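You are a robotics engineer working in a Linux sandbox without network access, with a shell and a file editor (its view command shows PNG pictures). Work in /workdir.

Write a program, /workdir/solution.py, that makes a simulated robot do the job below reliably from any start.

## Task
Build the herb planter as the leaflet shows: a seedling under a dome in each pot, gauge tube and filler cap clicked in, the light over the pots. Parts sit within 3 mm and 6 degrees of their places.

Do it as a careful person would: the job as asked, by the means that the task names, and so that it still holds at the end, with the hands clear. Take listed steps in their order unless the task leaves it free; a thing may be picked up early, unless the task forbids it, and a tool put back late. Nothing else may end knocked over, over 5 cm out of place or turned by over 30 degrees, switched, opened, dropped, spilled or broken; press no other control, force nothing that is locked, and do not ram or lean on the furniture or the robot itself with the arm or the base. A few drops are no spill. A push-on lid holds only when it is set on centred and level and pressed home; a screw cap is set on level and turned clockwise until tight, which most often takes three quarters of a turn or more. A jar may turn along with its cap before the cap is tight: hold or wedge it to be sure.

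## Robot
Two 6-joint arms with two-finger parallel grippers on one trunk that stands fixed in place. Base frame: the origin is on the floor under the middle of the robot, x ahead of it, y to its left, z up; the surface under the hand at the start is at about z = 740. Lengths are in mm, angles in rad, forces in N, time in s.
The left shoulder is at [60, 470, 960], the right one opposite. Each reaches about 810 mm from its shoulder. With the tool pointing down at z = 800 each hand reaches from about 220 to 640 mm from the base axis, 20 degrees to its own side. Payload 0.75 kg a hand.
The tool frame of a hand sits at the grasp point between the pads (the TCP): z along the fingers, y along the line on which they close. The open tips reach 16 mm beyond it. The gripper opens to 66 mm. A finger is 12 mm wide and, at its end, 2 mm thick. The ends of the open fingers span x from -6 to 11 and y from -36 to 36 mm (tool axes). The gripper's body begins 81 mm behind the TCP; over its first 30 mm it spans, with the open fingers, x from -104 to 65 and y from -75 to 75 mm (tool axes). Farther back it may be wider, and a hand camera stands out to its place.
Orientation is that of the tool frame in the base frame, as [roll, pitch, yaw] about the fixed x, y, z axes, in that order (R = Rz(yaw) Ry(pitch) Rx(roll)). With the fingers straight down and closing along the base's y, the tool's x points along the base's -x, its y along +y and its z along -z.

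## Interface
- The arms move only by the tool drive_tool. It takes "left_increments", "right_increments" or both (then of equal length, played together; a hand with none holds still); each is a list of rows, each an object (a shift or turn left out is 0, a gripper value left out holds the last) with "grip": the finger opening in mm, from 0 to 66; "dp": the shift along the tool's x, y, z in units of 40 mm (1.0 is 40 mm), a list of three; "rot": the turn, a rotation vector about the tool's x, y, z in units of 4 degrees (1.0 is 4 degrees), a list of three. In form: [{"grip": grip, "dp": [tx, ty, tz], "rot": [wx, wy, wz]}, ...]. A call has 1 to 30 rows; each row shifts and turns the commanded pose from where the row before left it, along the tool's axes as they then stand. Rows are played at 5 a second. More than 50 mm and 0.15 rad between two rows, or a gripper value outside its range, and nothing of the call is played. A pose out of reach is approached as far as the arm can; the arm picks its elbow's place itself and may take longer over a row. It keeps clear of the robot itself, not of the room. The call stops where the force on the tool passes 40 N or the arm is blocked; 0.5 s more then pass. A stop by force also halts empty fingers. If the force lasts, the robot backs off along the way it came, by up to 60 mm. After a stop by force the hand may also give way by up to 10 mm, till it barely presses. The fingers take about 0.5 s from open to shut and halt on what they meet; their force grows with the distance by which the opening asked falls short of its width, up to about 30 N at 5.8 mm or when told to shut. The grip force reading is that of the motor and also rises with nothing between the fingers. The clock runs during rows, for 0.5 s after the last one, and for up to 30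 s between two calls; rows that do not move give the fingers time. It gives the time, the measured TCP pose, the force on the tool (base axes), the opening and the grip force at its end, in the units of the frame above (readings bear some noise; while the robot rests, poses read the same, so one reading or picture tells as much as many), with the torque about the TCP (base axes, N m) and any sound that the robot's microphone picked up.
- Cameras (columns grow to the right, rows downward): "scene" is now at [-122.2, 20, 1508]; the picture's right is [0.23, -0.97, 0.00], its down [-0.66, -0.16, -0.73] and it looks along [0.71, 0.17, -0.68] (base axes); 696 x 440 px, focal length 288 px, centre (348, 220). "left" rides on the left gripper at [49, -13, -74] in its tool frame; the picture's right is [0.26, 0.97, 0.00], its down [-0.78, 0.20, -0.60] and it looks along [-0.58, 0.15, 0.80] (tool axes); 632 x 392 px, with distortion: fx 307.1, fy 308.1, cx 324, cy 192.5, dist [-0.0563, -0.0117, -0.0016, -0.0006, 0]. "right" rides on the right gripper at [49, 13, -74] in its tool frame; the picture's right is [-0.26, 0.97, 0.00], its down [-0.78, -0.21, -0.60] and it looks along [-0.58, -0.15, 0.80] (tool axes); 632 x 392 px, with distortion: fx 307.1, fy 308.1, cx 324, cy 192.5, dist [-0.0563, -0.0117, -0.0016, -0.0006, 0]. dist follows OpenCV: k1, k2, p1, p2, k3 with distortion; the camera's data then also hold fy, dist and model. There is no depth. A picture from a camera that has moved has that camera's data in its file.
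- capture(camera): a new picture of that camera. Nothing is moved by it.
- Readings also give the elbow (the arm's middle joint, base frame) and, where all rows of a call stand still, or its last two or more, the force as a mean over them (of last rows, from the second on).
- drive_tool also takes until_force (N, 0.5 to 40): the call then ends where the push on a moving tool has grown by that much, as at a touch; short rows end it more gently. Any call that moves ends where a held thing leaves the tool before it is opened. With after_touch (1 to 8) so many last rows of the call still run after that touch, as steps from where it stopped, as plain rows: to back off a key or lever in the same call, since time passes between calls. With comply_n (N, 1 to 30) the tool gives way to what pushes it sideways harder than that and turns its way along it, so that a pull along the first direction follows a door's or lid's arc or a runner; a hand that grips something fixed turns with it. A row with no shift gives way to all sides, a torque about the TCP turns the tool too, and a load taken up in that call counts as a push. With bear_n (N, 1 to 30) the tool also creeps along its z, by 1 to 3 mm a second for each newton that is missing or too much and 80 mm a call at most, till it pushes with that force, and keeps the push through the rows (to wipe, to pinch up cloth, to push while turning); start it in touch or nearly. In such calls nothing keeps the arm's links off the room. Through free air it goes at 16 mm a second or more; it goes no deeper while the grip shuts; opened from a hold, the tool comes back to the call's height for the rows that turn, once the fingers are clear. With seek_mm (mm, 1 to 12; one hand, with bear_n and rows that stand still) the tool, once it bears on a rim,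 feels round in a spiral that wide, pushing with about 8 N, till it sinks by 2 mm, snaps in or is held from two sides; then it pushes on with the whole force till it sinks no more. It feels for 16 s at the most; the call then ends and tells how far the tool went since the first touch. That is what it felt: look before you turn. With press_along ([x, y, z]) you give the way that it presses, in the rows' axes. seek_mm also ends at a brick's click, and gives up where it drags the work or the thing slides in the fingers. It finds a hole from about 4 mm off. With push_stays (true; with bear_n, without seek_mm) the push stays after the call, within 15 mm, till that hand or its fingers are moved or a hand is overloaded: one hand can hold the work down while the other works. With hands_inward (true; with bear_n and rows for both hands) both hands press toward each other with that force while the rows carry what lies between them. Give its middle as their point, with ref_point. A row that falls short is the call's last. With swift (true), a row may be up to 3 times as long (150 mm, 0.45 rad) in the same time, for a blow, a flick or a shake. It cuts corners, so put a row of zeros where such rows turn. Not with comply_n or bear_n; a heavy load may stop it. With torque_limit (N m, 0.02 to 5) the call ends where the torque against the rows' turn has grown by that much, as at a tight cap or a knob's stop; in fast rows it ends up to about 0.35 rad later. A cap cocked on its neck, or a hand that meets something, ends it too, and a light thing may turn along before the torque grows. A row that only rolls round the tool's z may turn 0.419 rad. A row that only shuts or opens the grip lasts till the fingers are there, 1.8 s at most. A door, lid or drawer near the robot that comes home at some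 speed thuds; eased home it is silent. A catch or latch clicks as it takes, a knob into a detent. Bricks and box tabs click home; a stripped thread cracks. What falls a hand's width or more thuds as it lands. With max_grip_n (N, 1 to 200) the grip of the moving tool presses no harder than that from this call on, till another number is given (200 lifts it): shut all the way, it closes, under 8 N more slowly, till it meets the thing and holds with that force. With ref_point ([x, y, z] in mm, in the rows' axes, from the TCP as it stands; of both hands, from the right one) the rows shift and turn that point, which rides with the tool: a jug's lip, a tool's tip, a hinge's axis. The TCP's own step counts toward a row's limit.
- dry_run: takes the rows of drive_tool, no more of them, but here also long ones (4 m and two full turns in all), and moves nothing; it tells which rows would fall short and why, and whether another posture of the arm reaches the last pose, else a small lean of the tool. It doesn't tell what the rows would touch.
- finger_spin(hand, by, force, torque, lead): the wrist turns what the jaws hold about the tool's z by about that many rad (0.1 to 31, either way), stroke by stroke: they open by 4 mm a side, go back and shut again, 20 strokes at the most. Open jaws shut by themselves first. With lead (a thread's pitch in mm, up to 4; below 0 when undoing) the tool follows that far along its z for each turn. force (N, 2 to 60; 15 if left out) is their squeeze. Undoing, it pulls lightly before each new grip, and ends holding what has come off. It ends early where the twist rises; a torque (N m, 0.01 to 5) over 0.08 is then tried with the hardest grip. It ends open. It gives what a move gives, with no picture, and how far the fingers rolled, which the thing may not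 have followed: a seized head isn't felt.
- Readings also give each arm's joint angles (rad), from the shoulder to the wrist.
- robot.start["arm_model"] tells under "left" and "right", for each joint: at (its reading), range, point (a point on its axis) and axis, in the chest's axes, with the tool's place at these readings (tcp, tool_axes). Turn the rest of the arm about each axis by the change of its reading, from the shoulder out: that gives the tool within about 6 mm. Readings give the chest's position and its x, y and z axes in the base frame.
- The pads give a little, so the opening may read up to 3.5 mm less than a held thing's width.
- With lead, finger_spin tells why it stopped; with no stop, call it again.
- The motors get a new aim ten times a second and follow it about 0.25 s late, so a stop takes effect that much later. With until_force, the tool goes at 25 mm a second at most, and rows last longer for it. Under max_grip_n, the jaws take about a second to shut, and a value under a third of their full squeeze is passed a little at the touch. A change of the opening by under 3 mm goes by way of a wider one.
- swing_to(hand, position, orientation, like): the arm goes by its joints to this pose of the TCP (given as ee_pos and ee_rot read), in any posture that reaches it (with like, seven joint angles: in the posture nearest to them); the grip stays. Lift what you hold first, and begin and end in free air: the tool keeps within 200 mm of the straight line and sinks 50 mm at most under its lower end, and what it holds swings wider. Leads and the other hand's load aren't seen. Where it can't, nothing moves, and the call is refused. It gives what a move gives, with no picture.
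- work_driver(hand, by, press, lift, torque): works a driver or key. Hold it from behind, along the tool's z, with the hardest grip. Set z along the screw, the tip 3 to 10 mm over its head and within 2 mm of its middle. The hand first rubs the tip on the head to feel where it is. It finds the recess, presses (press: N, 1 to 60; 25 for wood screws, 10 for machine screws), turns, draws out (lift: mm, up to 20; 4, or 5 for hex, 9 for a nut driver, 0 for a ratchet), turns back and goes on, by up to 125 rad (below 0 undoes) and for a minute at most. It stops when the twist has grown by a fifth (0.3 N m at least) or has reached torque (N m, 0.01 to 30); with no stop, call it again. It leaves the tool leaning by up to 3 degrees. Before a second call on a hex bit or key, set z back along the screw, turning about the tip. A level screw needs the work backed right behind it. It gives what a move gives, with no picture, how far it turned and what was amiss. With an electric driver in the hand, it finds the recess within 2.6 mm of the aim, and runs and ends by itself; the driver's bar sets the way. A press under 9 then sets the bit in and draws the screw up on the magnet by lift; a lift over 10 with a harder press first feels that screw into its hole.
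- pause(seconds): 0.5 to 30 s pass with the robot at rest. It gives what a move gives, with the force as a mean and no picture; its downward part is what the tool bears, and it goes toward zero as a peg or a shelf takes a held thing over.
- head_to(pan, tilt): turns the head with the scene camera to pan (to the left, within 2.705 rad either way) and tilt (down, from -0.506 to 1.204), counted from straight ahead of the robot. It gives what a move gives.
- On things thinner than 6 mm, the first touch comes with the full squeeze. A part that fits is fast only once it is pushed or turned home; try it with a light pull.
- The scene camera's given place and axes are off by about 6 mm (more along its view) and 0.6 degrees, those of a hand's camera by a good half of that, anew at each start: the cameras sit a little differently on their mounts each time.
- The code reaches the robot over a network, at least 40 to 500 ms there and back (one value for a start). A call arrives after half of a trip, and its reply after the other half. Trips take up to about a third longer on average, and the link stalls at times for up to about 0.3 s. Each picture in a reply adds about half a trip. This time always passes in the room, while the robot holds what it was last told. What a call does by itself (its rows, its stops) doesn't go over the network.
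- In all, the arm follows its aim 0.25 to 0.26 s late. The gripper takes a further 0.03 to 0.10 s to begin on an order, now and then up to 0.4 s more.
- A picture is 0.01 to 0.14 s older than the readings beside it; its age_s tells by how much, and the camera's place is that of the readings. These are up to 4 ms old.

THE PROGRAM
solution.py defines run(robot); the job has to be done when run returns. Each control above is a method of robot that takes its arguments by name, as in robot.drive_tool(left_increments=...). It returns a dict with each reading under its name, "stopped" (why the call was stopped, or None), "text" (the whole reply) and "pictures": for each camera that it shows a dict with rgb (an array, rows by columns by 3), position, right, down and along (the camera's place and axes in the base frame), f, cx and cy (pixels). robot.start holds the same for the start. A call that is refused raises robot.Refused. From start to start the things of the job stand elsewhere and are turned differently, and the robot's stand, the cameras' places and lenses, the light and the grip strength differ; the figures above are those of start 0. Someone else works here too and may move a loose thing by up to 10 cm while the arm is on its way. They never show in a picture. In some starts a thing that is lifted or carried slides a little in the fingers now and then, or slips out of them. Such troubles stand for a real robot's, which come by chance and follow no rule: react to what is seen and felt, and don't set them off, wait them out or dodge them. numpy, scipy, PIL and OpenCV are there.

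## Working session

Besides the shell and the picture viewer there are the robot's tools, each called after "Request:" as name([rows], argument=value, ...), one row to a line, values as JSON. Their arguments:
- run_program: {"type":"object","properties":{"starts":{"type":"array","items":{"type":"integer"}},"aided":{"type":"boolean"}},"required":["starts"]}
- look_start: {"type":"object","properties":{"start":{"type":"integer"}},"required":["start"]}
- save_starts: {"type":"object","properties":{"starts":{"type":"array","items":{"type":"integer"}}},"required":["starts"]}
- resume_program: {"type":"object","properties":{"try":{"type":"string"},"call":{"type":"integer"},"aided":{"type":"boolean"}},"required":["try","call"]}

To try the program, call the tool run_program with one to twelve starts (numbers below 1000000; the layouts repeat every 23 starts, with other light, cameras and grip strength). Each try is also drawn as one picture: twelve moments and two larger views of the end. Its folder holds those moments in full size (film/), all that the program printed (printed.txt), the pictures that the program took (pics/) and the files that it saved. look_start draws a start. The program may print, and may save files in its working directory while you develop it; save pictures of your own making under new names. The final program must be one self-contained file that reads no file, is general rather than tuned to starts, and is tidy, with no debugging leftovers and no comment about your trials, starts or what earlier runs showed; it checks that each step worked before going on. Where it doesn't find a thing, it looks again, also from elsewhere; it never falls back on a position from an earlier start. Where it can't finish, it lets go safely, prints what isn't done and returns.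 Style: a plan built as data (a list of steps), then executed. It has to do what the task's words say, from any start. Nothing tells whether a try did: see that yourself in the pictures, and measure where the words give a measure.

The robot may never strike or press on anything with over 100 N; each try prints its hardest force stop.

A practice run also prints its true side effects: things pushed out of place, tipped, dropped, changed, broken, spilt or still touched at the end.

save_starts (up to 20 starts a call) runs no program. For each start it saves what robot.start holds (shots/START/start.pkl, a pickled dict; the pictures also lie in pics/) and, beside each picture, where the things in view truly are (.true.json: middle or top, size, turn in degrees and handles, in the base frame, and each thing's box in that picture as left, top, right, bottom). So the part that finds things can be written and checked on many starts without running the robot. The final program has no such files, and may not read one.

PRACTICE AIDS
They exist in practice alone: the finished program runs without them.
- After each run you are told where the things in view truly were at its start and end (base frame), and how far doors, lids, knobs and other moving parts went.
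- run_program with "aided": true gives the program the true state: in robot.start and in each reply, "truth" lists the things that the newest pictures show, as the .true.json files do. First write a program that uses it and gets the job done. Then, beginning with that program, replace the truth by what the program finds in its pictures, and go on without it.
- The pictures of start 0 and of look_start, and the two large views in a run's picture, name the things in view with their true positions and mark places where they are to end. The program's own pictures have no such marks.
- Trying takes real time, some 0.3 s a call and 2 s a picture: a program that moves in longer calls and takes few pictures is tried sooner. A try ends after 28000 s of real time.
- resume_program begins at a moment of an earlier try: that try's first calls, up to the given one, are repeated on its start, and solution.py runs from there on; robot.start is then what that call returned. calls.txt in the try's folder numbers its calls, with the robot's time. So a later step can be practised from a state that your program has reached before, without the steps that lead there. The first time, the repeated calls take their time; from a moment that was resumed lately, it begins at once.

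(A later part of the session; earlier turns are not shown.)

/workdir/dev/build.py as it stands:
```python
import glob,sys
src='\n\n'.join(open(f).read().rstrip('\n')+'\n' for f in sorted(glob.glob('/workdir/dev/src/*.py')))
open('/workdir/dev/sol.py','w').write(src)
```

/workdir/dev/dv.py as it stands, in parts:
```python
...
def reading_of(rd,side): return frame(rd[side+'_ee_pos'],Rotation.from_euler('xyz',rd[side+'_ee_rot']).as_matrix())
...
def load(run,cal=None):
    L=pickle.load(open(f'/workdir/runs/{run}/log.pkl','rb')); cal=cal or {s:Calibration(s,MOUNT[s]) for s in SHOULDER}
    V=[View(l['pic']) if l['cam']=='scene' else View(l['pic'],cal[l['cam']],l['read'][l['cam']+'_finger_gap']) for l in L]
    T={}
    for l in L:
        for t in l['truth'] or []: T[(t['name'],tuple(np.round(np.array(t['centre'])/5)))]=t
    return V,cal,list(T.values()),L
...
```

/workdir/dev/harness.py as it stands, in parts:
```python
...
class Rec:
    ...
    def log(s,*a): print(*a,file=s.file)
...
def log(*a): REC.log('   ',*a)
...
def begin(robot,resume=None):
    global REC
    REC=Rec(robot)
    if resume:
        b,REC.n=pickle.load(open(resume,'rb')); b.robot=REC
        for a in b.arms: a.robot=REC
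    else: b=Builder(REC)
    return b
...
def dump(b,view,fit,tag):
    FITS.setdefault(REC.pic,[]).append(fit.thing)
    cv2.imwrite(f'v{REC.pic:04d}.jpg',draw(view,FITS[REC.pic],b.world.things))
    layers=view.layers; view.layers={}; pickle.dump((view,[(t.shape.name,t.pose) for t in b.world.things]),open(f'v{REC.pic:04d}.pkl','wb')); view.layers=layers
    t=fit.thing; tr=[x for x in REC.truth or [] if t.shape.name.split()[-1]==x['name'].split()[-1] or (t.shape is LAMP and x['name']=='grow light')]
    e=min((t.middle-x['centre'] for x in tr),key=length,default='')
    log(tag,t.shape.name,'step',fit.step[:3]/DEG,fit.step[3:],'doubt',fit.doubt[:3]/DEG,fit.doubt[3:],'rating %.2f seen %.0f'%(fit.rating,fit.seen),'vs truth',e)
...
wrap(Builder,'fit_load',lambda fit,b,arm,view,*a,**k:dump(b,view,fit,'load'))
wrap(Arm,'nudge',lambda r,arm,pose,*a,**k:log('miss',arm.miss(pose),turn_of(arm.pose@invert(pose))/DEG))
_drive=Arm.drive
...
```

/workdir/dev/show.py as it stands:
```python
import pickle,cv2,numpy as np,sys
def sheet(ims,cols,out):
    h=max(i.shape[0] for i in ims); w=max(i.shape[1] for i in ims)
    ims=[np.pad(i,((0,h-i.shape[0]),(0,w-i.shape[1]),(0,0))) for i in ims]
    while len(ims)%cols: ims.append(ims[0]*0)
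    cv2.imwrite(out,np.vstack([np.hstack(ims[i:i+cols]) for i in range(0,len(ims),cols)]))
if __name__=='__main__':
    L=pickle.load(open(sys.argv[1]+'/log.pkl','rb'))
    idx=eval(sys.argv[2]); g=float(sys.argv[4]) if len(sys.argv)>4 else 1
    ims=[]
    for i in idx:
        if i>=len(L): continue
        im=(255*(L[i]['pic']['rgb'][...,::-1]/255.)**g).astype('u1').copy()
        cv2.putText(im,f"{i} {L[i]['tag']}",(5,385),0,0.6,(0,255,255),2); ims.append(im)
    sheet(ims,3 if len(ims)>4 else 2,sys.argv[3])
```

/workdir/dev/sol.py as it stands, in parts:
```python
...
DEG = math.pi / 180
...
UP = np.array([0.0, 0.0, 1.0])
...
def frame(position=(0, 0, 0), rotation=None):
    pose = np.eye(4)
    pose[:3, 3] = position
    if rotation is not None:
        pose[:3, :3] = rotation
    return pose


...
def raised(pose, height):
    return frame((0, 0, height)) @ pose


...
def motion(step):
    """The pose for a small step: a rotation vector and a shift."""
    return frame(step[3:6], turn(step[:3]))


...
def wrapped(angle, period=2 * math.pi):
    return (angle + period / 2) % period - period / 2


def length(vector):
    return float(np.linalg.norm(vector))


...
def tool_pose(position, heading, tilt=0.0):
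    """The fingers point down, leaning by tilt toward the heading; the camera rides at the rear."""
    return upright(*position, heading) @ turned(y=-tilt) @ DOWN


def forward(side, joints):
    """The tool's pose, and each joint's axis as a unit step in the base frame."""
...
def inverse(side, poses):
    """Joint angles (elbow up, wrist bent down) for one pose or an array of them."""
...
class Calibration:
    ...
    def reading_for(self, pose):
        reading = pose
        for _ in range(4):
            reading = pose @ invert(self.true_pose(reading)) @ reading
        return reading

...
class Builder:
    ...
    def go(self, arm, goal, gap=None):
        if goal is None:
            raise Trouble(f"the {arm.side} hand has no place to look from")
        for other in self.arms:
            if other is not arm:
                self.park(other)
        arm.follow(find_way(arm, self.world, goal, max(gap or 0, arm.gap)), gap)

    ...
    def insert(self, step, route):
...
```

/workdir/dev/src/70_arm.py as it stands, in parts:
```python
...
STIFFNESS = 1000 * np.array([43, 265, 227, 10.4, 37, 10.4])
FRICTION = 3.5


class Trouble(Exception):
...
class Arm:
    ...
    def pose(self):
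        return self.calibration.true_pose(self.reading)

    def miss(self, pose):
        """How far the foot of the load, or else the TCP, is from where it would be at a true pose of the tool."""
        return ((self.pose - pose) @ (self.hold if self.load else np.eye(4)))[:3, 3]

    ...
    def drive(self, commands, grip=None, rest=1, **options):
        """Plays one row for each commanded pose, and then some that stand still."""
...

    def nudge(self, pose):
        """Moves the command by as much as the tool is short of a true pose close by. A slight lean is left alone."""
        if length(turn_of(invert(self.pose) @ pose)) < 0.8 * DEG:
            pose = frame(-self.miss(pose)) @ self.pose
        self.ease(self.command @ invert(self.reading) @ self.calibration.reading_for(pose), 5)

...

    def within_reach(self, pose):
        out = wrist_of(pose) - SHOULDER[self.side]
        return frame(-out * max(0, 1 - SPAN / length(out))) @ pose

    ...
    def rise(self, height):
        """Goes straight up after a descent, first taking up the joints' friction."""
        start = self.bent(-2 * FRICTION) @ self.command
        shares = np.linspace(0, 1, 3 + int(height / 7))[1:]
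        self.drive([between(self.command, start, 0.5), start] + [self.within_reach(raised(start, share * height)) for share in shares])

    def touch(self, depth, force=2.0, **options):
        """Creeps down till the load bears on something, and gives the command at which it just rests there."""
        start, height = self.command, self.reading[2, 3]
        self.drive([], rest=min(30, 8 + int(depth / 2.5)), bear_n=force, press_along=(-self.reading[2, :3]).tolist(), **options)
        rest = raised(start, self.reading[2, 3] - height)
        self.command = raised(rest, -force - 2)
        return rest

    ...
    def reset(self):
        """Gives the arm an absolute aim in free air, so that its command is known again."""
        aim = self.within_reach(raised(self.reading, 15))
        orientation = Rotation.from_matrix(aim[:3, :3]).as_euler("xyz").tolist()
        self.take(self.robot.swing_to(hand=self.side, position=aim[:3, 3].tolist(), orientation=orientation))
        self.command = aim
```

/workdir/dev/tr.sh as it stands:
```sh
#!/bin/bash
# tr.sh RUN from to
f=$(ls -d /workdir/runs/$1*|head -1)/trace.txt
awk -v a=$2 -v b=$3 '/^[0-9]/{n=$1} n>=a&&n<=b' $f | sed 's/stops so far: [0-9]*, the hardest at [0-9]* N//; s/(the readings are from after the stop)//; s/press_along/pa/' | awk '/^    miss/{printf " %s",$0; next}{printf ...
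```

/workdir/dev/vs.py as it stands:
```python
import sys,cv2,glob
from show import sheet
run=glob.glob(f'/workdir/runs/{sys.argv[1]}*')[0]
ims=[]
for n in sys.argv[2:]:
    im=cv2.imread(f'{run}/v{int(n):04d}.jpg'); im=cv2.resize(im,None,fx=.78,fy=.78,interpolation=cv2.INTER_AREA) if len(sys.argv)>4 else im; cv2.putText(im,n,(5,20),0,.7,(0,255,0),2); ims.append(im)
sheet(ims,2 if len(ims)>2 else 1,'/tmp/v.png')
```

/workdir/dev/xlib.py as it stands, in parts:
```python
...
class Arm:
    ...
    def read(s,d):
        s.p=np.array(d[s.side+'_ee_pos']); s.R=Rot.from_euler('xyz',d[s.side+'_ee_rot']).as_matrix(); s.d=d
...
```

```bash
cd /workdir/dev; python - <<'E'
import re
p='/workdir/dev/src/70_arm.py'; s=open(p).read()
a=s.index("    def nudge(self"); b=s.index("    def within_reach")
s=s[:a]+'''    def aim_for(self, pose):
        """The joint angles to command for a true pose close by, if each joint goes on lagging as it does now."""
        command, reading, wanted = inverse(self.side, np.array([self.command, self.reading, self.calibration.reading_for(pose)]))
        return command + wrapped(wanted - reading)

    def nudge(self, pose, height):
        """Goes to a height over a true pose close by. Every joint arrives as in a descent, with its play taken up."""
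        start, aim = inverse(self.side, self.command), self.aim_for(raised(pose, height))
        falling = np.subtract(*inverse(self.side, np.array([raised(pose, -1), pose])))
        back = aim - PLAY * np.where(falling > -1e-4, 1, -1)
        count = 2 + int(min(np.abs(wrapped(back - start)).max() / 0.025, 20))
        joints = [*np.linspace(start, start + wrapped(back - start), count + 1)[1:], *(back + share * (aim - back) for share in (0.5, 0.8, 1))]
        self.drive([forward(self.side, own)[0] for own in joints])

    def settle(self, pose, height, tolerance):
        """Nudges the tool till it hangs straight over a true pose."""
        for _ in range(5):
            self.nudge(pose, height)
            if length((self.miss(pose) - height * UP) * (1, 1, 0.4)) < tolerance:
                break

'''+s[b:]
s=s.replace("FRICTION = 3.5\n","FRICTION = 3.5\nPLAY = np.array([8, 32, 14, 11, 13, 11]) / 1000\n")
s=s.replace('''        self.drive([], rest=min(30, 8 + int(depth / 2.5)), bear_n=force, press_along=(-self.reading[2, :3]).tolist(), **options)
        rest = raised(start, self.reading[2, 3] - height)
''','''        down = (forward(self.side, self.aim_for(raised(self.pose, -depth)))[0] - start)[:3, 3] / depth
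        self.drive([], rest=min(30, 7 + int(depth / 2.5)), bear_n=force, press_along=(down @ start[:3, :3]).tolist(), **options)
        rest = frame(down * (height - self.reading[2, 3])) @ start
''')
open(p,'w').write(s)
p='/workdir/dev/harness.py'; s=open(p).read()
s=s.replace("lambda r,arm,pose,*a,**k:log('miss',arm.miss(pose),","lambda r,arm,pose,h:log('miss',arm.miss(raised(pose,h)),")
open(p,'w').write(s)
E
python build.py
cat > ../solution.py <<'E'
import sys; sys.path.insert(0,'/workdir/dev')
from harness import *
import harness
def run(robot):
    b=begin(robot,'/workdir/runs/023_start0/cp_deck.pkl'); R=harness.REC; D=[]
    rng=np.random.default_rng(0)
    for n,(spot,head,tilt) in enumerate(((0,(400,-135,905),45,0),(0,(340,80,880),62,32),(0,(500,-500,850),20,0),(0,(730,-330,880),12,50),(1,(380,0,900),100,-8),(1,(350,150,900),0,0))[k][1:] for k in range(6)):
        arm=b.arms[n>3]
        p=tool_pose(spot,head*DEG,tilt*DEG)
        b.go(arm,raised(p,10))
        for k in range(3): arm.nudge(p,8)
        for k in range(3):
            p=frame(rng.normal(size=3)*(1.5,1.5,0))@p; arm.nudge(p,5); arm.nudge(p,3)
        arm.touch(5); log('touch',arm.miss(p)); arm.rise(20); log('rise',arm.miss(p)); arm.reset()
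    pickle.dump(R.raw,open('raw.pkl','wb'))
E
```

```text
(no output)
```

Request:
resume_program(try="023_start0", call=175)

```text
start 0: the program ran to its end; ended at 529 s after 80 calls; force stops 0; side effects: none; picture: runs/025_start0/film.png
truly, at the start (base frame, mm): planter trough middle [522.0, -31.0, 770.0], turned -91.0 degrees; planter deck middle [480.0, 384.0, 763.0], turned 180.0 degrees; seedling pot middle [376.0, -125.0, 766.0], turned -120.0 degrees; basil seedling middle [608.0, -379.0, 780.0], turned -98.0 degrees; seedling dome middle [538.0, -281.0, 765.0], turned -110.0 degrees; seedling pot middle [752.0, -350.0, 766.0], turned -96.0 degrees; basil seedling middle [295.0, -207.0, 776.0], turned -163.0 degrees; seedling dome middle [522.0, -570.0, 761.0], turned 11.0 degrees; seedling pot middle [385.0, 115.0, 766.0], turned 65.0 degrees; basil seedling middle [407.0, -316.0, 780.0], turned 133.0 degrees; seedling dome middle [368.0, -250.0, 765.0], turned -9.0 degrees; seedling pot middle [618.0, -304.0, 770.0], turned 21.0 degrees; basil seedling middle [633.0, -111.0, 776.0], turned -130.0 degrees; seedling dome middle [426.0, -395.0, 765.0], turned -2.0 degrees; level float middle [568.0, -444.0, 788.0], turned -91.0 degrees; light post middle [604.0, 250.0, 809.0], turned -90.0 degrees
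truly, at the end (base frame, mm): planter trough middle [341.0, -12.0, 770.0], turned -89.0 degrees; planter deck middle [355.0, -22.0, 812.0], turned -88.0 degrees; seedling pot middle [516.0, -373.0, 770.0], turned -150.0 degrees; basil seedling middle [608.0, -379.0, 780.0], turned -98.0 degrees; seedling dome middle [538.0, -281.0, 765.0], turned -110.0 degrees; seedling pot middle [752.0, -350.0, 766.0], turned -96.0 degrees; basil seedling middle [295.0, -207.0, 776.0], turned -163.0 degrees; seedling dome middle [522.0, -570.0, 761.0], turned 11.0 degrees; seedling pot middle [322.0, 515.0, 766.0], turned 148.0 degrees; basil seedling middle [407.0, -316.0, 780.0], turned 133.0 degrees; seedling dome middle [368.0, -250.0, 765.0], turned -9.0 degrees; seedling pot middle [618.0, -304.0, 770.0], turned 21.0 degrees; basil seedling middle [633.0, -111.0, 776.0], turned -130.0 degrees; seedling dome middle [426.0, -395.0, 765.0], turned -2.0 degrees; level float middle [568.0, -444.0, 788.0], turned -91.0 degrees; light post middle [604.0, 250.0, 809.0], turned -90.0 degrees
```

```bash
cd /workdir/dev; grep -E "^    (miss|touch|rise)" ../runs/025_start0/trace.txt | tr -s ' ' | awk '{printf "%s | ", $0} /rise/{print "\n"}' | sed 's/miss //g; s/\] \[[^]]*\] |/] /g'
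```

```text
 [ 0.4 -0.2 -1.6]   [ 0.2 -0.6 0.1]   [-0.5 1.1 0.9]   [ 1. -0.9 0.3]   [-2.2 0.5 -1.4]   [ 1.4 -0.5 0.2]   [-0.9 1.2 0.5]   [ 0.8 -1.2 -1.2]   [ 0.1 -0.2 0.6]   touch [ 0.3 0.4 -6.7] |  rise [-0.3 1.2 5.2] | 

 [ 0.1 -2.5 -7.5]   [1. 0.6 3.8]   [0.2 0.3 2.2]   [ 0.2 -0.2 0.3]   [-0.8 -0. -0. ]   [-1. 0.2 -1.5]   [ 1.2 -0.3 -0. ]   [-0.2 -0.5 -0.8]   [-1.1 1.6 0.6]   touch [ -1.6 2. -12.6] |  rise [ 0.2 4. -1.3] | 

 [-0.5 0.1 0.9]   [ 0.6 -0.1 0.4]   [ 0.5 -0.6 0.7]   [-0.2 -0.4 0.2]   [-0.8 1.2 -2.1]   [0.8 0.1 0.1]   [ 0.2 -0.5 2.2]   [-0.4 -0.2 -0.4]   [-0.2 -0.5 -0. ]   touch [ 0.3 -0.5 -6.7] |  rise [-2.2 -0.3 5.5] | 

 [ 1.3 -0.3 -1.2]   [-0.8 0.8 -2.2]   [0.7 0.8 3.5]   [ 0.5 -1.8 0.9]   [-0.4 1.7 0.9]   [-0.5 -2.1 -4.3]   [0.1 2.6 1.2]   [ 0.6 -0.8 1.3]   [-0. -0.5 1.8]   touch [ 0.6 0. -18.6] |  rise [ 4.9 0.4 -3.5] | 

 [ 1. 3.2 -6.6]   [ 0.1 -0. 2.4]   [ 0.1 -0.9 -0.9]   [0.2 0.1 1.1]   [ 0. -0.5 0.1]   [0.6 0.2 1.1]   [-0.5 -0.6 0.5]   [-1.4 0.6 0.5]   [1.1 0.2 0.3]   touch [ 1.4 -0.1 -11.3] |  rise [ 1.5 -1.5 2.4] | 

 [2.6 1.4 3.7]   [ 0.4 -0.7 0.7]   [-0.4 0.2 -0.2]   [ 0.5 -0.5 -0.6]   [0.5 0.5 0.9]   [-0.5 1.5 -1.9]   [-0.2 -1.1 1.4]   [ 0.8 0.5 -0. ]   [-1. -0.3 0.1]   touch [-1.3 -0.8 -6.3] |  rise [-2.2 0.1 5.8] | 
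```

```bash
cd /workdir/dev; cat > t51.py <<'E'
from dv import *
np.set_printoptions(precision=1,formatter={'float':lambda v:'%5.1f'%v})
R=pickle.load(open(glob.glob(f'/workdir/runs/{sys.argv[1]}*/raw.pkl')[0],'rb'))
prev=None
for n,name,kw,d,c in R[int(sys.argv[2]):int(sys.argv[3])]:
    if name!='drive_tool': print(name); continue
    side='left' if 'left_increments' in kw else 'right'
    for r in kw[side+'_increments']: c=c@motion(np.r_[np.array(r['rot'])*4*DEG,np.array(r['dp'])*40])
    rd=reading_of(d,side); q=inverse(side,c); qm=inverse(side,rd); ja=np.array(d[side+'_joint angles'])[[0,1,3,4,5,6]] 
    print(n,len(kw[side+'_increments']),'aim',(q-(prev if prev is not None else q))*1e3,'lag',(qm-q)*1e3,'dpos',rd[:3,3]-c[:3,3],'ja',(ja-qm)*1e3); prev=q
E
python t51.py 025 0 56
```

```text
176 21 aim [  0.0   0.0   0.0   0.0   0.0   0.0] lag [  2.0   3.9   1.1   2.0   0.7  -1.2] dpos [  0.3  -0.6  -0.9] ja [  1.1   1.3  -1.8  -0.3  -0.1  -0.0]
177 19 aim [1438.8 1222.7 -945.4  59.3 -263.9 158.3] lag [ -2.6   5.0   2.3  -0.6   3.2  -1.0] dpos [ -0.2  -2.0  -3.0] ja [ -0.2   1.5  -3.7   1.0   1.3  -1.6]
178 7 aim [  2.6  -3.0   1.3   0.6  -8.8   1.0] lag [ -3.0   8.2   2.7  -1.9   1.2  -1.7] dpos [  0.3  -2.2  -4.7] ja [  0.7   1.4  -3.3  -0.2   2.2   0.2]
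179 7 aim [  0.4  -3.2  -0.3   1.3   2.0   0.7] lag [ -3.7   6.9   4.5  -3.2   0.2  -5.7] dpos [  0.5  -2.8  -4.6] ja [  0.0   1.9  -2.9  -0.2   2.2  -0.5]
180 7 aim [  0.7   1.3  -1.9   1.3   1.0   4.0] lag [ -0.9   5.1   4.5  -4.3  -1.5  -1.3] dpos [  0.0  -1.7  -3.7] ja [ -0.5   1.4  -3.0  -0.5   1.8   0.1]
181 7 aim [ -3.4   4.8   5.4   1.1  -6.8  -5.0] lag [ -3.6   7.5  -0.7  -4.7   4.9  -2.6] dpos [  1.0  -2.7  -3.4] ja [  0.6   1.2  -1.2  -1.2   0.1   1.4]
182 7 aim [  2.7  -0.4   8.8   0.4 -12.0   1.3] lag [  0.3   4.6   9.1  -4.7  -2.5   5.5] dpos [ -1.2  -2.2  -4.8] ja [  0.9   2.4  -2.8   0.5   1.6  -0.1]
183 7 aim [ -5.4  -0.7 -10.8   0.0  12.0  -9.5] lag [ -3.2   5.0   7.8  -2.9  -4.0  -2.2] dpos [  0.2  -2.6  -4.7] ja [  0.8   2.7  -4.7  -1.3   2.0  -1.8]
184 7 aim [  3.5   1.6   4.8  -1.8  -4.2   7.8] lag [  0.1   6.2   4.3  -3.1  -0.0   0.3] dpos [ -0.7  -1.5  -4.2] ja [  1.1   1.9  -1.9  -1.3   2.2  -0.1]
185 7 aim [ -4.0   4.9 -13.6   0.2   7.2  -3.3] lag [ -3.6   6.2   8.3  -1.4  -4.3  -4.6] dpos [  0.1  -2.7  -5.3] ja [ -0.2   2.0  -1.3  -0.3   1.4   0.1]
186 7 aim [  3.7   2.0  -0.4  -1.7  -1.3   4.9] lag [ -3.6   4.4   9.4  -2.7  -5.0  -7.0] dpos [  0.2  -2.9  -4.8] ja [  0.0   1.8   0.1  -0.3  -0.6   0.6]
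187 9 aim [  0.0   0.0   0.0   0.0   0.0   0.0] lag [ -2.6  14.5  28.2  -3.5 -38.1  -6.0] dpos [  0.4  -2.3 -15.1] ja [  1.0   1.6  -1.8   0.6   1.4  -0.4]
188 7 aim [ -0.1 -16.2 -22.2   0.7  17.7   0.1] lag [ -0.2  30.1   9.9  -4.8   2.4  -3.3] dpos [ -2.5  -3.8 -17.4] ja [ -0.2   2.2  -3.2   1.2   2.2   0.8]
swing_to
190 11 aim [322.8 186.9 -84.8 -18.0 -627.3  34.3] lag [  0.8   9.6  -7.0  -3.1  11.9   4.3] dpos [ -0.5  -0.7  -4.5] ja [ -1.0   1.9  -2.6   0.5   2.1  -1.1]
191 7 aim [ -0.8  -7.1   9.4   3.0 -16.9  -4.2] lag [ -1.6  15.3   6.5  -1.6   0.3   3.2] dpos [ -0.4  -3.2 -11.9] ja [ -0.8   1.3  -2.5   0.9   0.6  -1.8]
192 7 aim [  2.4  -5.7 -13.5  -1.6  11.6   1.2] lag [ -2.3  11.9   1.0  -2.6   4.6   1.9] dpos [  0.7  -2.5  -8.2] ja [  0.6   2.3  -2.6  -0.4   2.6   0.3]
193 7 aim [  0.8   3.4   5.5   1.1  -4.4   1.2] lag [ -2.6   9.3  -0.8  -1.8   6.7  -1.2] dpos [  0.9  -2.2  -6.1] ja [  0.1   1.6  -1.2  -0.3  -0.0   0.2]
194 7 aim [  2.7   0.6  16.3  -3.3 -14.4   7.3] lag [ -2.2   8.7  -0.9  -6.1   7.8   5.4] dpos [  1.1  -2.5  -5.8] ja [ -1.1   2.6  -3.5   2.3   2.2  -4.7]
195 7 aim [ -0.5   3.2   2.4   4.2  -6.1  -6.4] lag [ -1.5   6.4   4.5  -4.1   2.3   7.2] dpos [  0.3  -2.5  -5.9] ja [ -1.3   1.8  -1.2   1.2  -0.2  -3.2]
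196 7 aim [  5.2  -6.7   4.1  -7.1   5.3   7.2] lag [  0.1   9.5   2.6  -3.8   5.4   0.8] dpos [ -0.7  -2.3  -7.4] ja [  1.0   2.3  -3.4  -1.1   0.4  -0.9]
197 7 aim [ -1.6  -0.5   4.2  -0.5  -8.1   6.6] lag [ -3.2   9.4   3.8   2.9   1.6  -2.0] dpos [  0.5  -2.6  -7.4] ja [  0.9   3.0  -2.9  -1.3   0.3   0.3]
198 7 aim [  4.5  -6.8   4.1  -7.8   5.3   4.6] lag [ -2.8  11.8  -0.5   0.4  11.0  -6.4] dpos [  0.3  -3.1  -8.1] ja [  0.9   2.4  -2.7  -0.0   0.6  -0.9]
199 7 aim [ -0.5   0.3   6.6   2.4 -14.3   4.6] lag [  1.2  11.3   0.8  -6.7   3.8   5.4] dpos [ -0.7  -1.6  -7.6] ja [ -0.6   2.5  -3.6   2.7   3.2  -2.4]
200 9 aim [  0.0   0.0   0.0  -0.0  -0.0   0.0] lag [  1.4  33.9  18.1  -4.8 -37.2   4.6] dpos [ -1.1  -1.3 -23.8] ja [  0.2   0.9  -0.9   0.8  -0.8  -1.5]
201 7 aim [ -0.4 -13.7 -15.1  -0.8 -18.6  -1.0] lag [  1.5  37.0  14.9  -6.7   2.4   7.2] dpos [ -3.2  -6.2 -28.9] ja [  0.5   2.5  -2.5   0.4   2.2  -1.1]
swing_to
203 21 aim [-1174.8 -187.5 356.9  30.8 454.5 -461.9] lag [ -1.7   7.3   5.2   1.1  -3.7  -4.7] dpos [ -1.8  -0.4  -4.6] ja [  0.5   1.8  -0.8  -0.2   0.7  -0.3]
204 7 aim [  1.7  -4.1  -3.0  -1.1  -1.7   4.7] lag [ -1.4   4.4   6.6   0.5  -1.9   0.3] dpos [ -2.3  -0.4  -3.7] ja [  0.5   1.7  -3.2  -0.6   2.6  -1.0]
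205 7 aim [ -0.3   2.9  -1.4   0.6  -1.8  -5.0] lag [ -1.4   6.9   0.8  -0.2   4.0  -2.8] dpos [ -1.8  -0.5  -3.3] ja [ -1.3   3.4  -3.0  -0.5   0.5  -1.9]
206 7 aim [ -0.0  -2.5   5.8   0.7  -5.9   3.1] lag [ -0.8   5.1   1.0  -5.0   2.0   3.5] dpos [ -1.3  -1.1  -2.5] ja [  0.2   2.7  -4.0  -1.3   2.5   0.7]
207 6 aim [  3.0   8.2   0.4   4.8  -5.0  -2.7] lag [ -2.8   3.5   3.0  -2.1   0.1  -2.6] dpos [ -1.5  -1.5  -2.3] ja [  1.2   3.2  -2.4  -0.0   1.3  -0.5]
208 7 aim [  2.0   4.9   0.1  -2.9  -3.5   6.1] lag [ -1.3   8.0   3.5   0.8   1.1  -0.2] dpos [ -2.3  -0.3  -4.4] ja [  0.6   1.7  -1.0  -0.1  -0.2  -2.0]
209 7 aim [ -3.5  -1.7 -12.9  -2.9   8.7  -4.4] lag [ -0.4   8.1   2.7  -0.4  -1.6  -0.3] dpos [ -1.5  -0.2  -4.3] ja [  0.2   2.3  -3.3   0.1   2.8  -1.5]
210 7 aim [ -0.9   3.1   2.8   1.3  -2.7   0.1] lag [ -1.8   5.1  -0.5   0.4   4.6  -3.7] dpos [ -1.3  -0.6  -2.1] ja [  0.5   2.3  -1.0   0.0  -0.7   0.7]
211 7 aim [  1.9   3.7  -5.5  -0.8   2.0   3.9] lag [ -2.5   5.0   1.1   1.0   3.7   1.7] dpos [ -1.7  -0.8  -2.5] ja [ -0.6   1.6  -3.0   0.3   1.2  -1.6]
212 7 aim [  0.8   3.3   0.5  -0.6  -4.4  -5.4] lag [ -3.1   5.9  -0.3  -0.6   6.4   0.3] dpos [ -1.9  -1.4  -2.5] ja [ -0.9   1.5  -2.1   0.4  -0.1  -0.8]
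213 9 aim [ -0.0  -0.0   0.0  -0.0  -0.0  -0.0] lag [ -3.0  23.4   6.8  -0.5 -18.2  -1.9] dpos [ -1.4  -1.4 -12.2] ja [ -0.9   1.0  -2.2   0.3  -0.5   0.4]
214 7 aim [ -0.1 -20.4 -16.8   1.0  18.4   0.3] lag [ -3.1  25.5   8.3  -1.2  12.6  -0.8] dpos [ -7.9  -1.1 -13.5] ja [ -0.8   2.3  -1.9   0.0   3.3  -0.9]
swing_to
216 13 aim [265.9 355.3 -457.2   7.5 -740.9 402.8] lag [ -1.2   7.9   7.5 -12.6  13.9   9.6] dpos [ -3.9  -2.5 -10.7] ja [  0.5   2.6  -3.0   3.9   2.9  -4.1]
217 7 aim [  1.2  -5.0  -6.0  12.7 -18.4  -9.7] lag [ -3.1  12.0   8.5  -0.1   0.4   0.2] dpos [ -2.4  -2.7 -12.0] ja [  1.1   1.4  -4.0  -0.3   1.8  -1.0]
218 7 aim [  1.9  -4.1  -1.0 -12.5  13.5   9.4] lag [ -2.2  13.4  13.0   5.2  -3.9  -5.2] dpos [ -3.2  -1.9 -14.2] ja [ -0.7   3.2  -3.4   2.0   2.6  -1.0]
219 7 aim [ -0.9  -1.4  -4.4  -5.2   4.3   5.4] lag [ -0.7  11.1   5.7  -1.0   4.0  -5.2] dpos [ -2.4  -1.0 -10.7] ja [ -1.3   0.8  -2.7  -0.6   1.4  -1.4]
220 7 aim [ -2.3   1.2  20.1   8.3 -19.7  -2.5] lag [ -2.6   9.3   7.9  -8.9   0.1   9.2] dpos [ -2.0  -2.8  -9.8] ja [ -0.1   1.4  -4.0  -5.0   3.9   3.8]
221 7 aim [  1.9   4.8  -0.7   8.0  -0.5 -14.5] lag [  0.6   7.5   8.3 -17.2   0.8  16.1] dpos [ -2.5  -1.2  -8.9] ja [ -0.2   2.4  -1.8  -0.8   1.8  -0.7]
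222 7 aim [ -3.2  -6.9   9.0   8.3  -1.5  -7.0] lag [ -5.2  12.3  11.6  15.9  -1.3 -18.2] dpos [ -3.0  -3.2 -13.1] ja [ -0.3   2.5  -3.1  -2.2   1.4   2.7]
223 7 aim [  5.8  -1.8  -1.9 -32.9  -2.3  34.2] lag [  0.7  11.7  10.3  -9.4  -3.2   5.3] dpos [ -2.8  -0.7 -12.0] ja [ -0.8   1.8  -1.9   4.1   2.5  -5.0]
224 7 aim [ -5.5   0.7  -6.1  24.3   9.2 -22.4] lag [  1.0  11.7   5.0 -28.2   3.6  29.5] dpos [ -2.2  -1.6 -10.7] ja [ -0.6   1.2  -1.4   8.5   0.6  -9.8]
225 7 aim [ -0.3   3.1   6.7  18.9 -11.2 -24.3] lag [ -2.2   7.3   9.8   0.9  -1.9  -1.3] dpos [ -2.3  -2.0  -8.9] ja [ -1.1   2.5  -3.9   0.5   3.4  -1.7]
226 9 aim [  0.0  -0.0   0.0   0.0  -0.0  -0.0] lag [ -1.9  47.1  18.4  11.1 -51.2 -10.3] dpos [ -1.6  -1.6 -32.3] ja [ -1.4   2.7  -1.6  -0.7   0.7   0.3]
227 7 aim [ -0.2  -4.0 -13.0   3.3 -42.6  -1.6] lag [ -0.5  38.0  11.9 -20.2   5.6  21.5] dpos [ -5.7  -2.6 -32.4] ja [ -0.6   1.8  -3.0   4.3   1.4  -5.8]
swing_to
229 22 aim [-870.9 -1510.3 1163.5 -37.6 1298.7 -99.6] lag [ -0.2   7.6   4.2   0.9  -8.2  -4.3] dpos [  1.1  -0.7  -2.3] ja [ -0.9   2.5  -1.8  -0.1  -0.5  -2.5]
230 23 aim [1638.7 1469.5 -1368.5  -2.6 -238.8 2822.0] lag [  5.3  14.1 -13.8  -4.9  12.8   1.6] dpos [ -1.8  -1.1  -3.9] ja [ -1.2   1.5  -1.3   0.2  -0.7  -1.4]
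231 7 aim [ -5.3 -12.9  18.4   5.0 -18.6  -2.0] lag [  1.3  14.7   6.6  -6.8  -1.3   6.6] dpos [ -0.7   2.0 -10.4] ja [ -0.9   1.9  -0.1   0.3  -1.0  -0.4]
```

```bash
cd /workdir/dev; ./tr.sh 023 215 300 300 | grep -B1 -A0 -E "touched|load float|refit deck" | grep -v "^--" | grep -v capture | cut -c1-170 | sed 's/doubt.*rating/rating/'; python vs.py 023 194 206
```

```text
219 432s r 30 {'bear_n': 2.0, 'pa': [-0.05, 0.0, 1.0]} [ 402.2 -134.8 890.8] F [-0.8 -0.1 5.8] gap 4.6 30.0 
 touched [ 1.7 1.2 55.2]
 load float step [-0.3 -1.7 -0. ] [-0.1 -0. 0.4] rating 0.98 seen 48 vs truth [-0.3 -1.8 0.1]
 refit deck step [0. 0. 0.2] [0.7 0.5 0. ] rating 0.94 seen 262 vs truth [ 0.5 -1.3 4. ]
 load float step [ 0.1 -2.8 0. ] [0.9 0.1 0.8] rating 0.99 seen 51 vs truth [-0.1 -1. 0.1]
 refit deck step [0. 0. 0.] [-0.1 -0.3 0. ] rating 0.97 seen 233 vs truth [ 0.4 -1.5 4. ]
235 459s r 30 {'bear_n': 2.0, 'pa': [-0.08, -0.0, 1.0]} [ 403.6 -133.4 890.8] F [-0.2 -0.3 5.6] gap 4.6 29.9 
 touched [ 0.9 2.1 54.3]
 load float step [-0.1 -2.1 -0. ] [ 0. -0. -0.] rating 1.02 seen 45 vs truth [ 0.3 -1.3 0.5]
 refit deck step [0. 0. 0.2] [0.4 0.8 0. ] rating 0.99 seen 270 vs truth [ 0.8 -1.7 4. ]
 load float step [-0.8 1. 0. ] [-0.1 0.1 0.2] rating 0.73 seen 57 vs truth [-2.9 -1.9 0.9]
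 refit deck step [ 0. 0. -0.4] [-1.2 0.3 0. ] rating 0.99 seen 237 vs truth [ 0.7 -1.5 4. ]
250 484s r 30 {'bear_n': 2.0, 'pa': [-0.0, 0.02, 1.0]} [ 399.9 -133. 902. ] F [1.9 2.2 2.6] gap 4.6 30.5 
 touched [-0.1 1.8 66.5]
 load float step [-0.1 -3. 0. ] [0.4 0. 0.2] rating 0.91 seen 52 vs truth [ 0. -0.8 -0.3]
 refit deck step [0. 0. 0.1] [0.2 0.3 0. ] rating 0.95 seen 238 vs truth [ 0.9 -1.2 4. ]
 load float step [-0. -3.2 0. ] [0.6 0. 0. ] rating 1.01 seen 52 vs truth [-0.2 -1.8 0.2]
 refit deck step [0. 0. 0.] [-0.1 -0.3 0. ] rating 0.95 seen 213 vs truth [ 0.8 -1.5 4. ]
265 510s r 30 {'bear_n': 2.0, 'pa': [-0.08, 0.0, 1.0]} [ 402.3 -132.4 900.6] F [-0.6 -0.6 3.7] gap 4.6 29.9 
 touched [ 1.3 1.8 64.9]
 load float step [ 0.2 -1.9 -0. ] [-0.1 -0. -0.3] rating 1.00 seen 46 vs truth [-0.2 -1.6 1. ]
 refit deck step [ 0. 0. -0.2] [-0.3 0.4 0. ] rating 0.93 seen 267 vs truth [ 0.4 -1.2 4. ]
 load float step [ 0.2 -3.3 0. ] [1.1 0.1 0.4] rating 1.00 seen 52 vs truth [-0. -1.5 0. ]
 refit deck step [ 0. 0. -0.1] [-0.4 0.2 0. ] rating 0.99 seen 264 vs truth [ 1. -1. 4.]
280 535s r 30 {'bear_n': 2.0, 'pa': [-0.08, -0.0, 1.0]} [ 401.9 -133. 890.7] F [-1.7 -1.9 6.8] gap 4.6 29.8 
 touched [ 2.8 2. 54.7]
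 load float step [ 0.1 -1.9 -0. ] [-0.1 -0. -0.1] rating 0.89 seen 47 vs truth [-0.2 -0.9 0.5]
 refit deck step [0. 0. 0.6] [0.8 1. 0. ] rating 0.99 seen 261 vs truth [ 0.8 -1. 4. ]
 load float step [ 0.3 -3.3 0. ] [1. 0.1 0.7] rating 1.02 seen 51 vs truth [-0.6 -1.8 -0.6]
 refit deck step [ 0. 0. -0.1] [-0.9 -0.6 0. ] rating 0.98 seen 257 vs truth [-0.1 -1.5 4. ]
```

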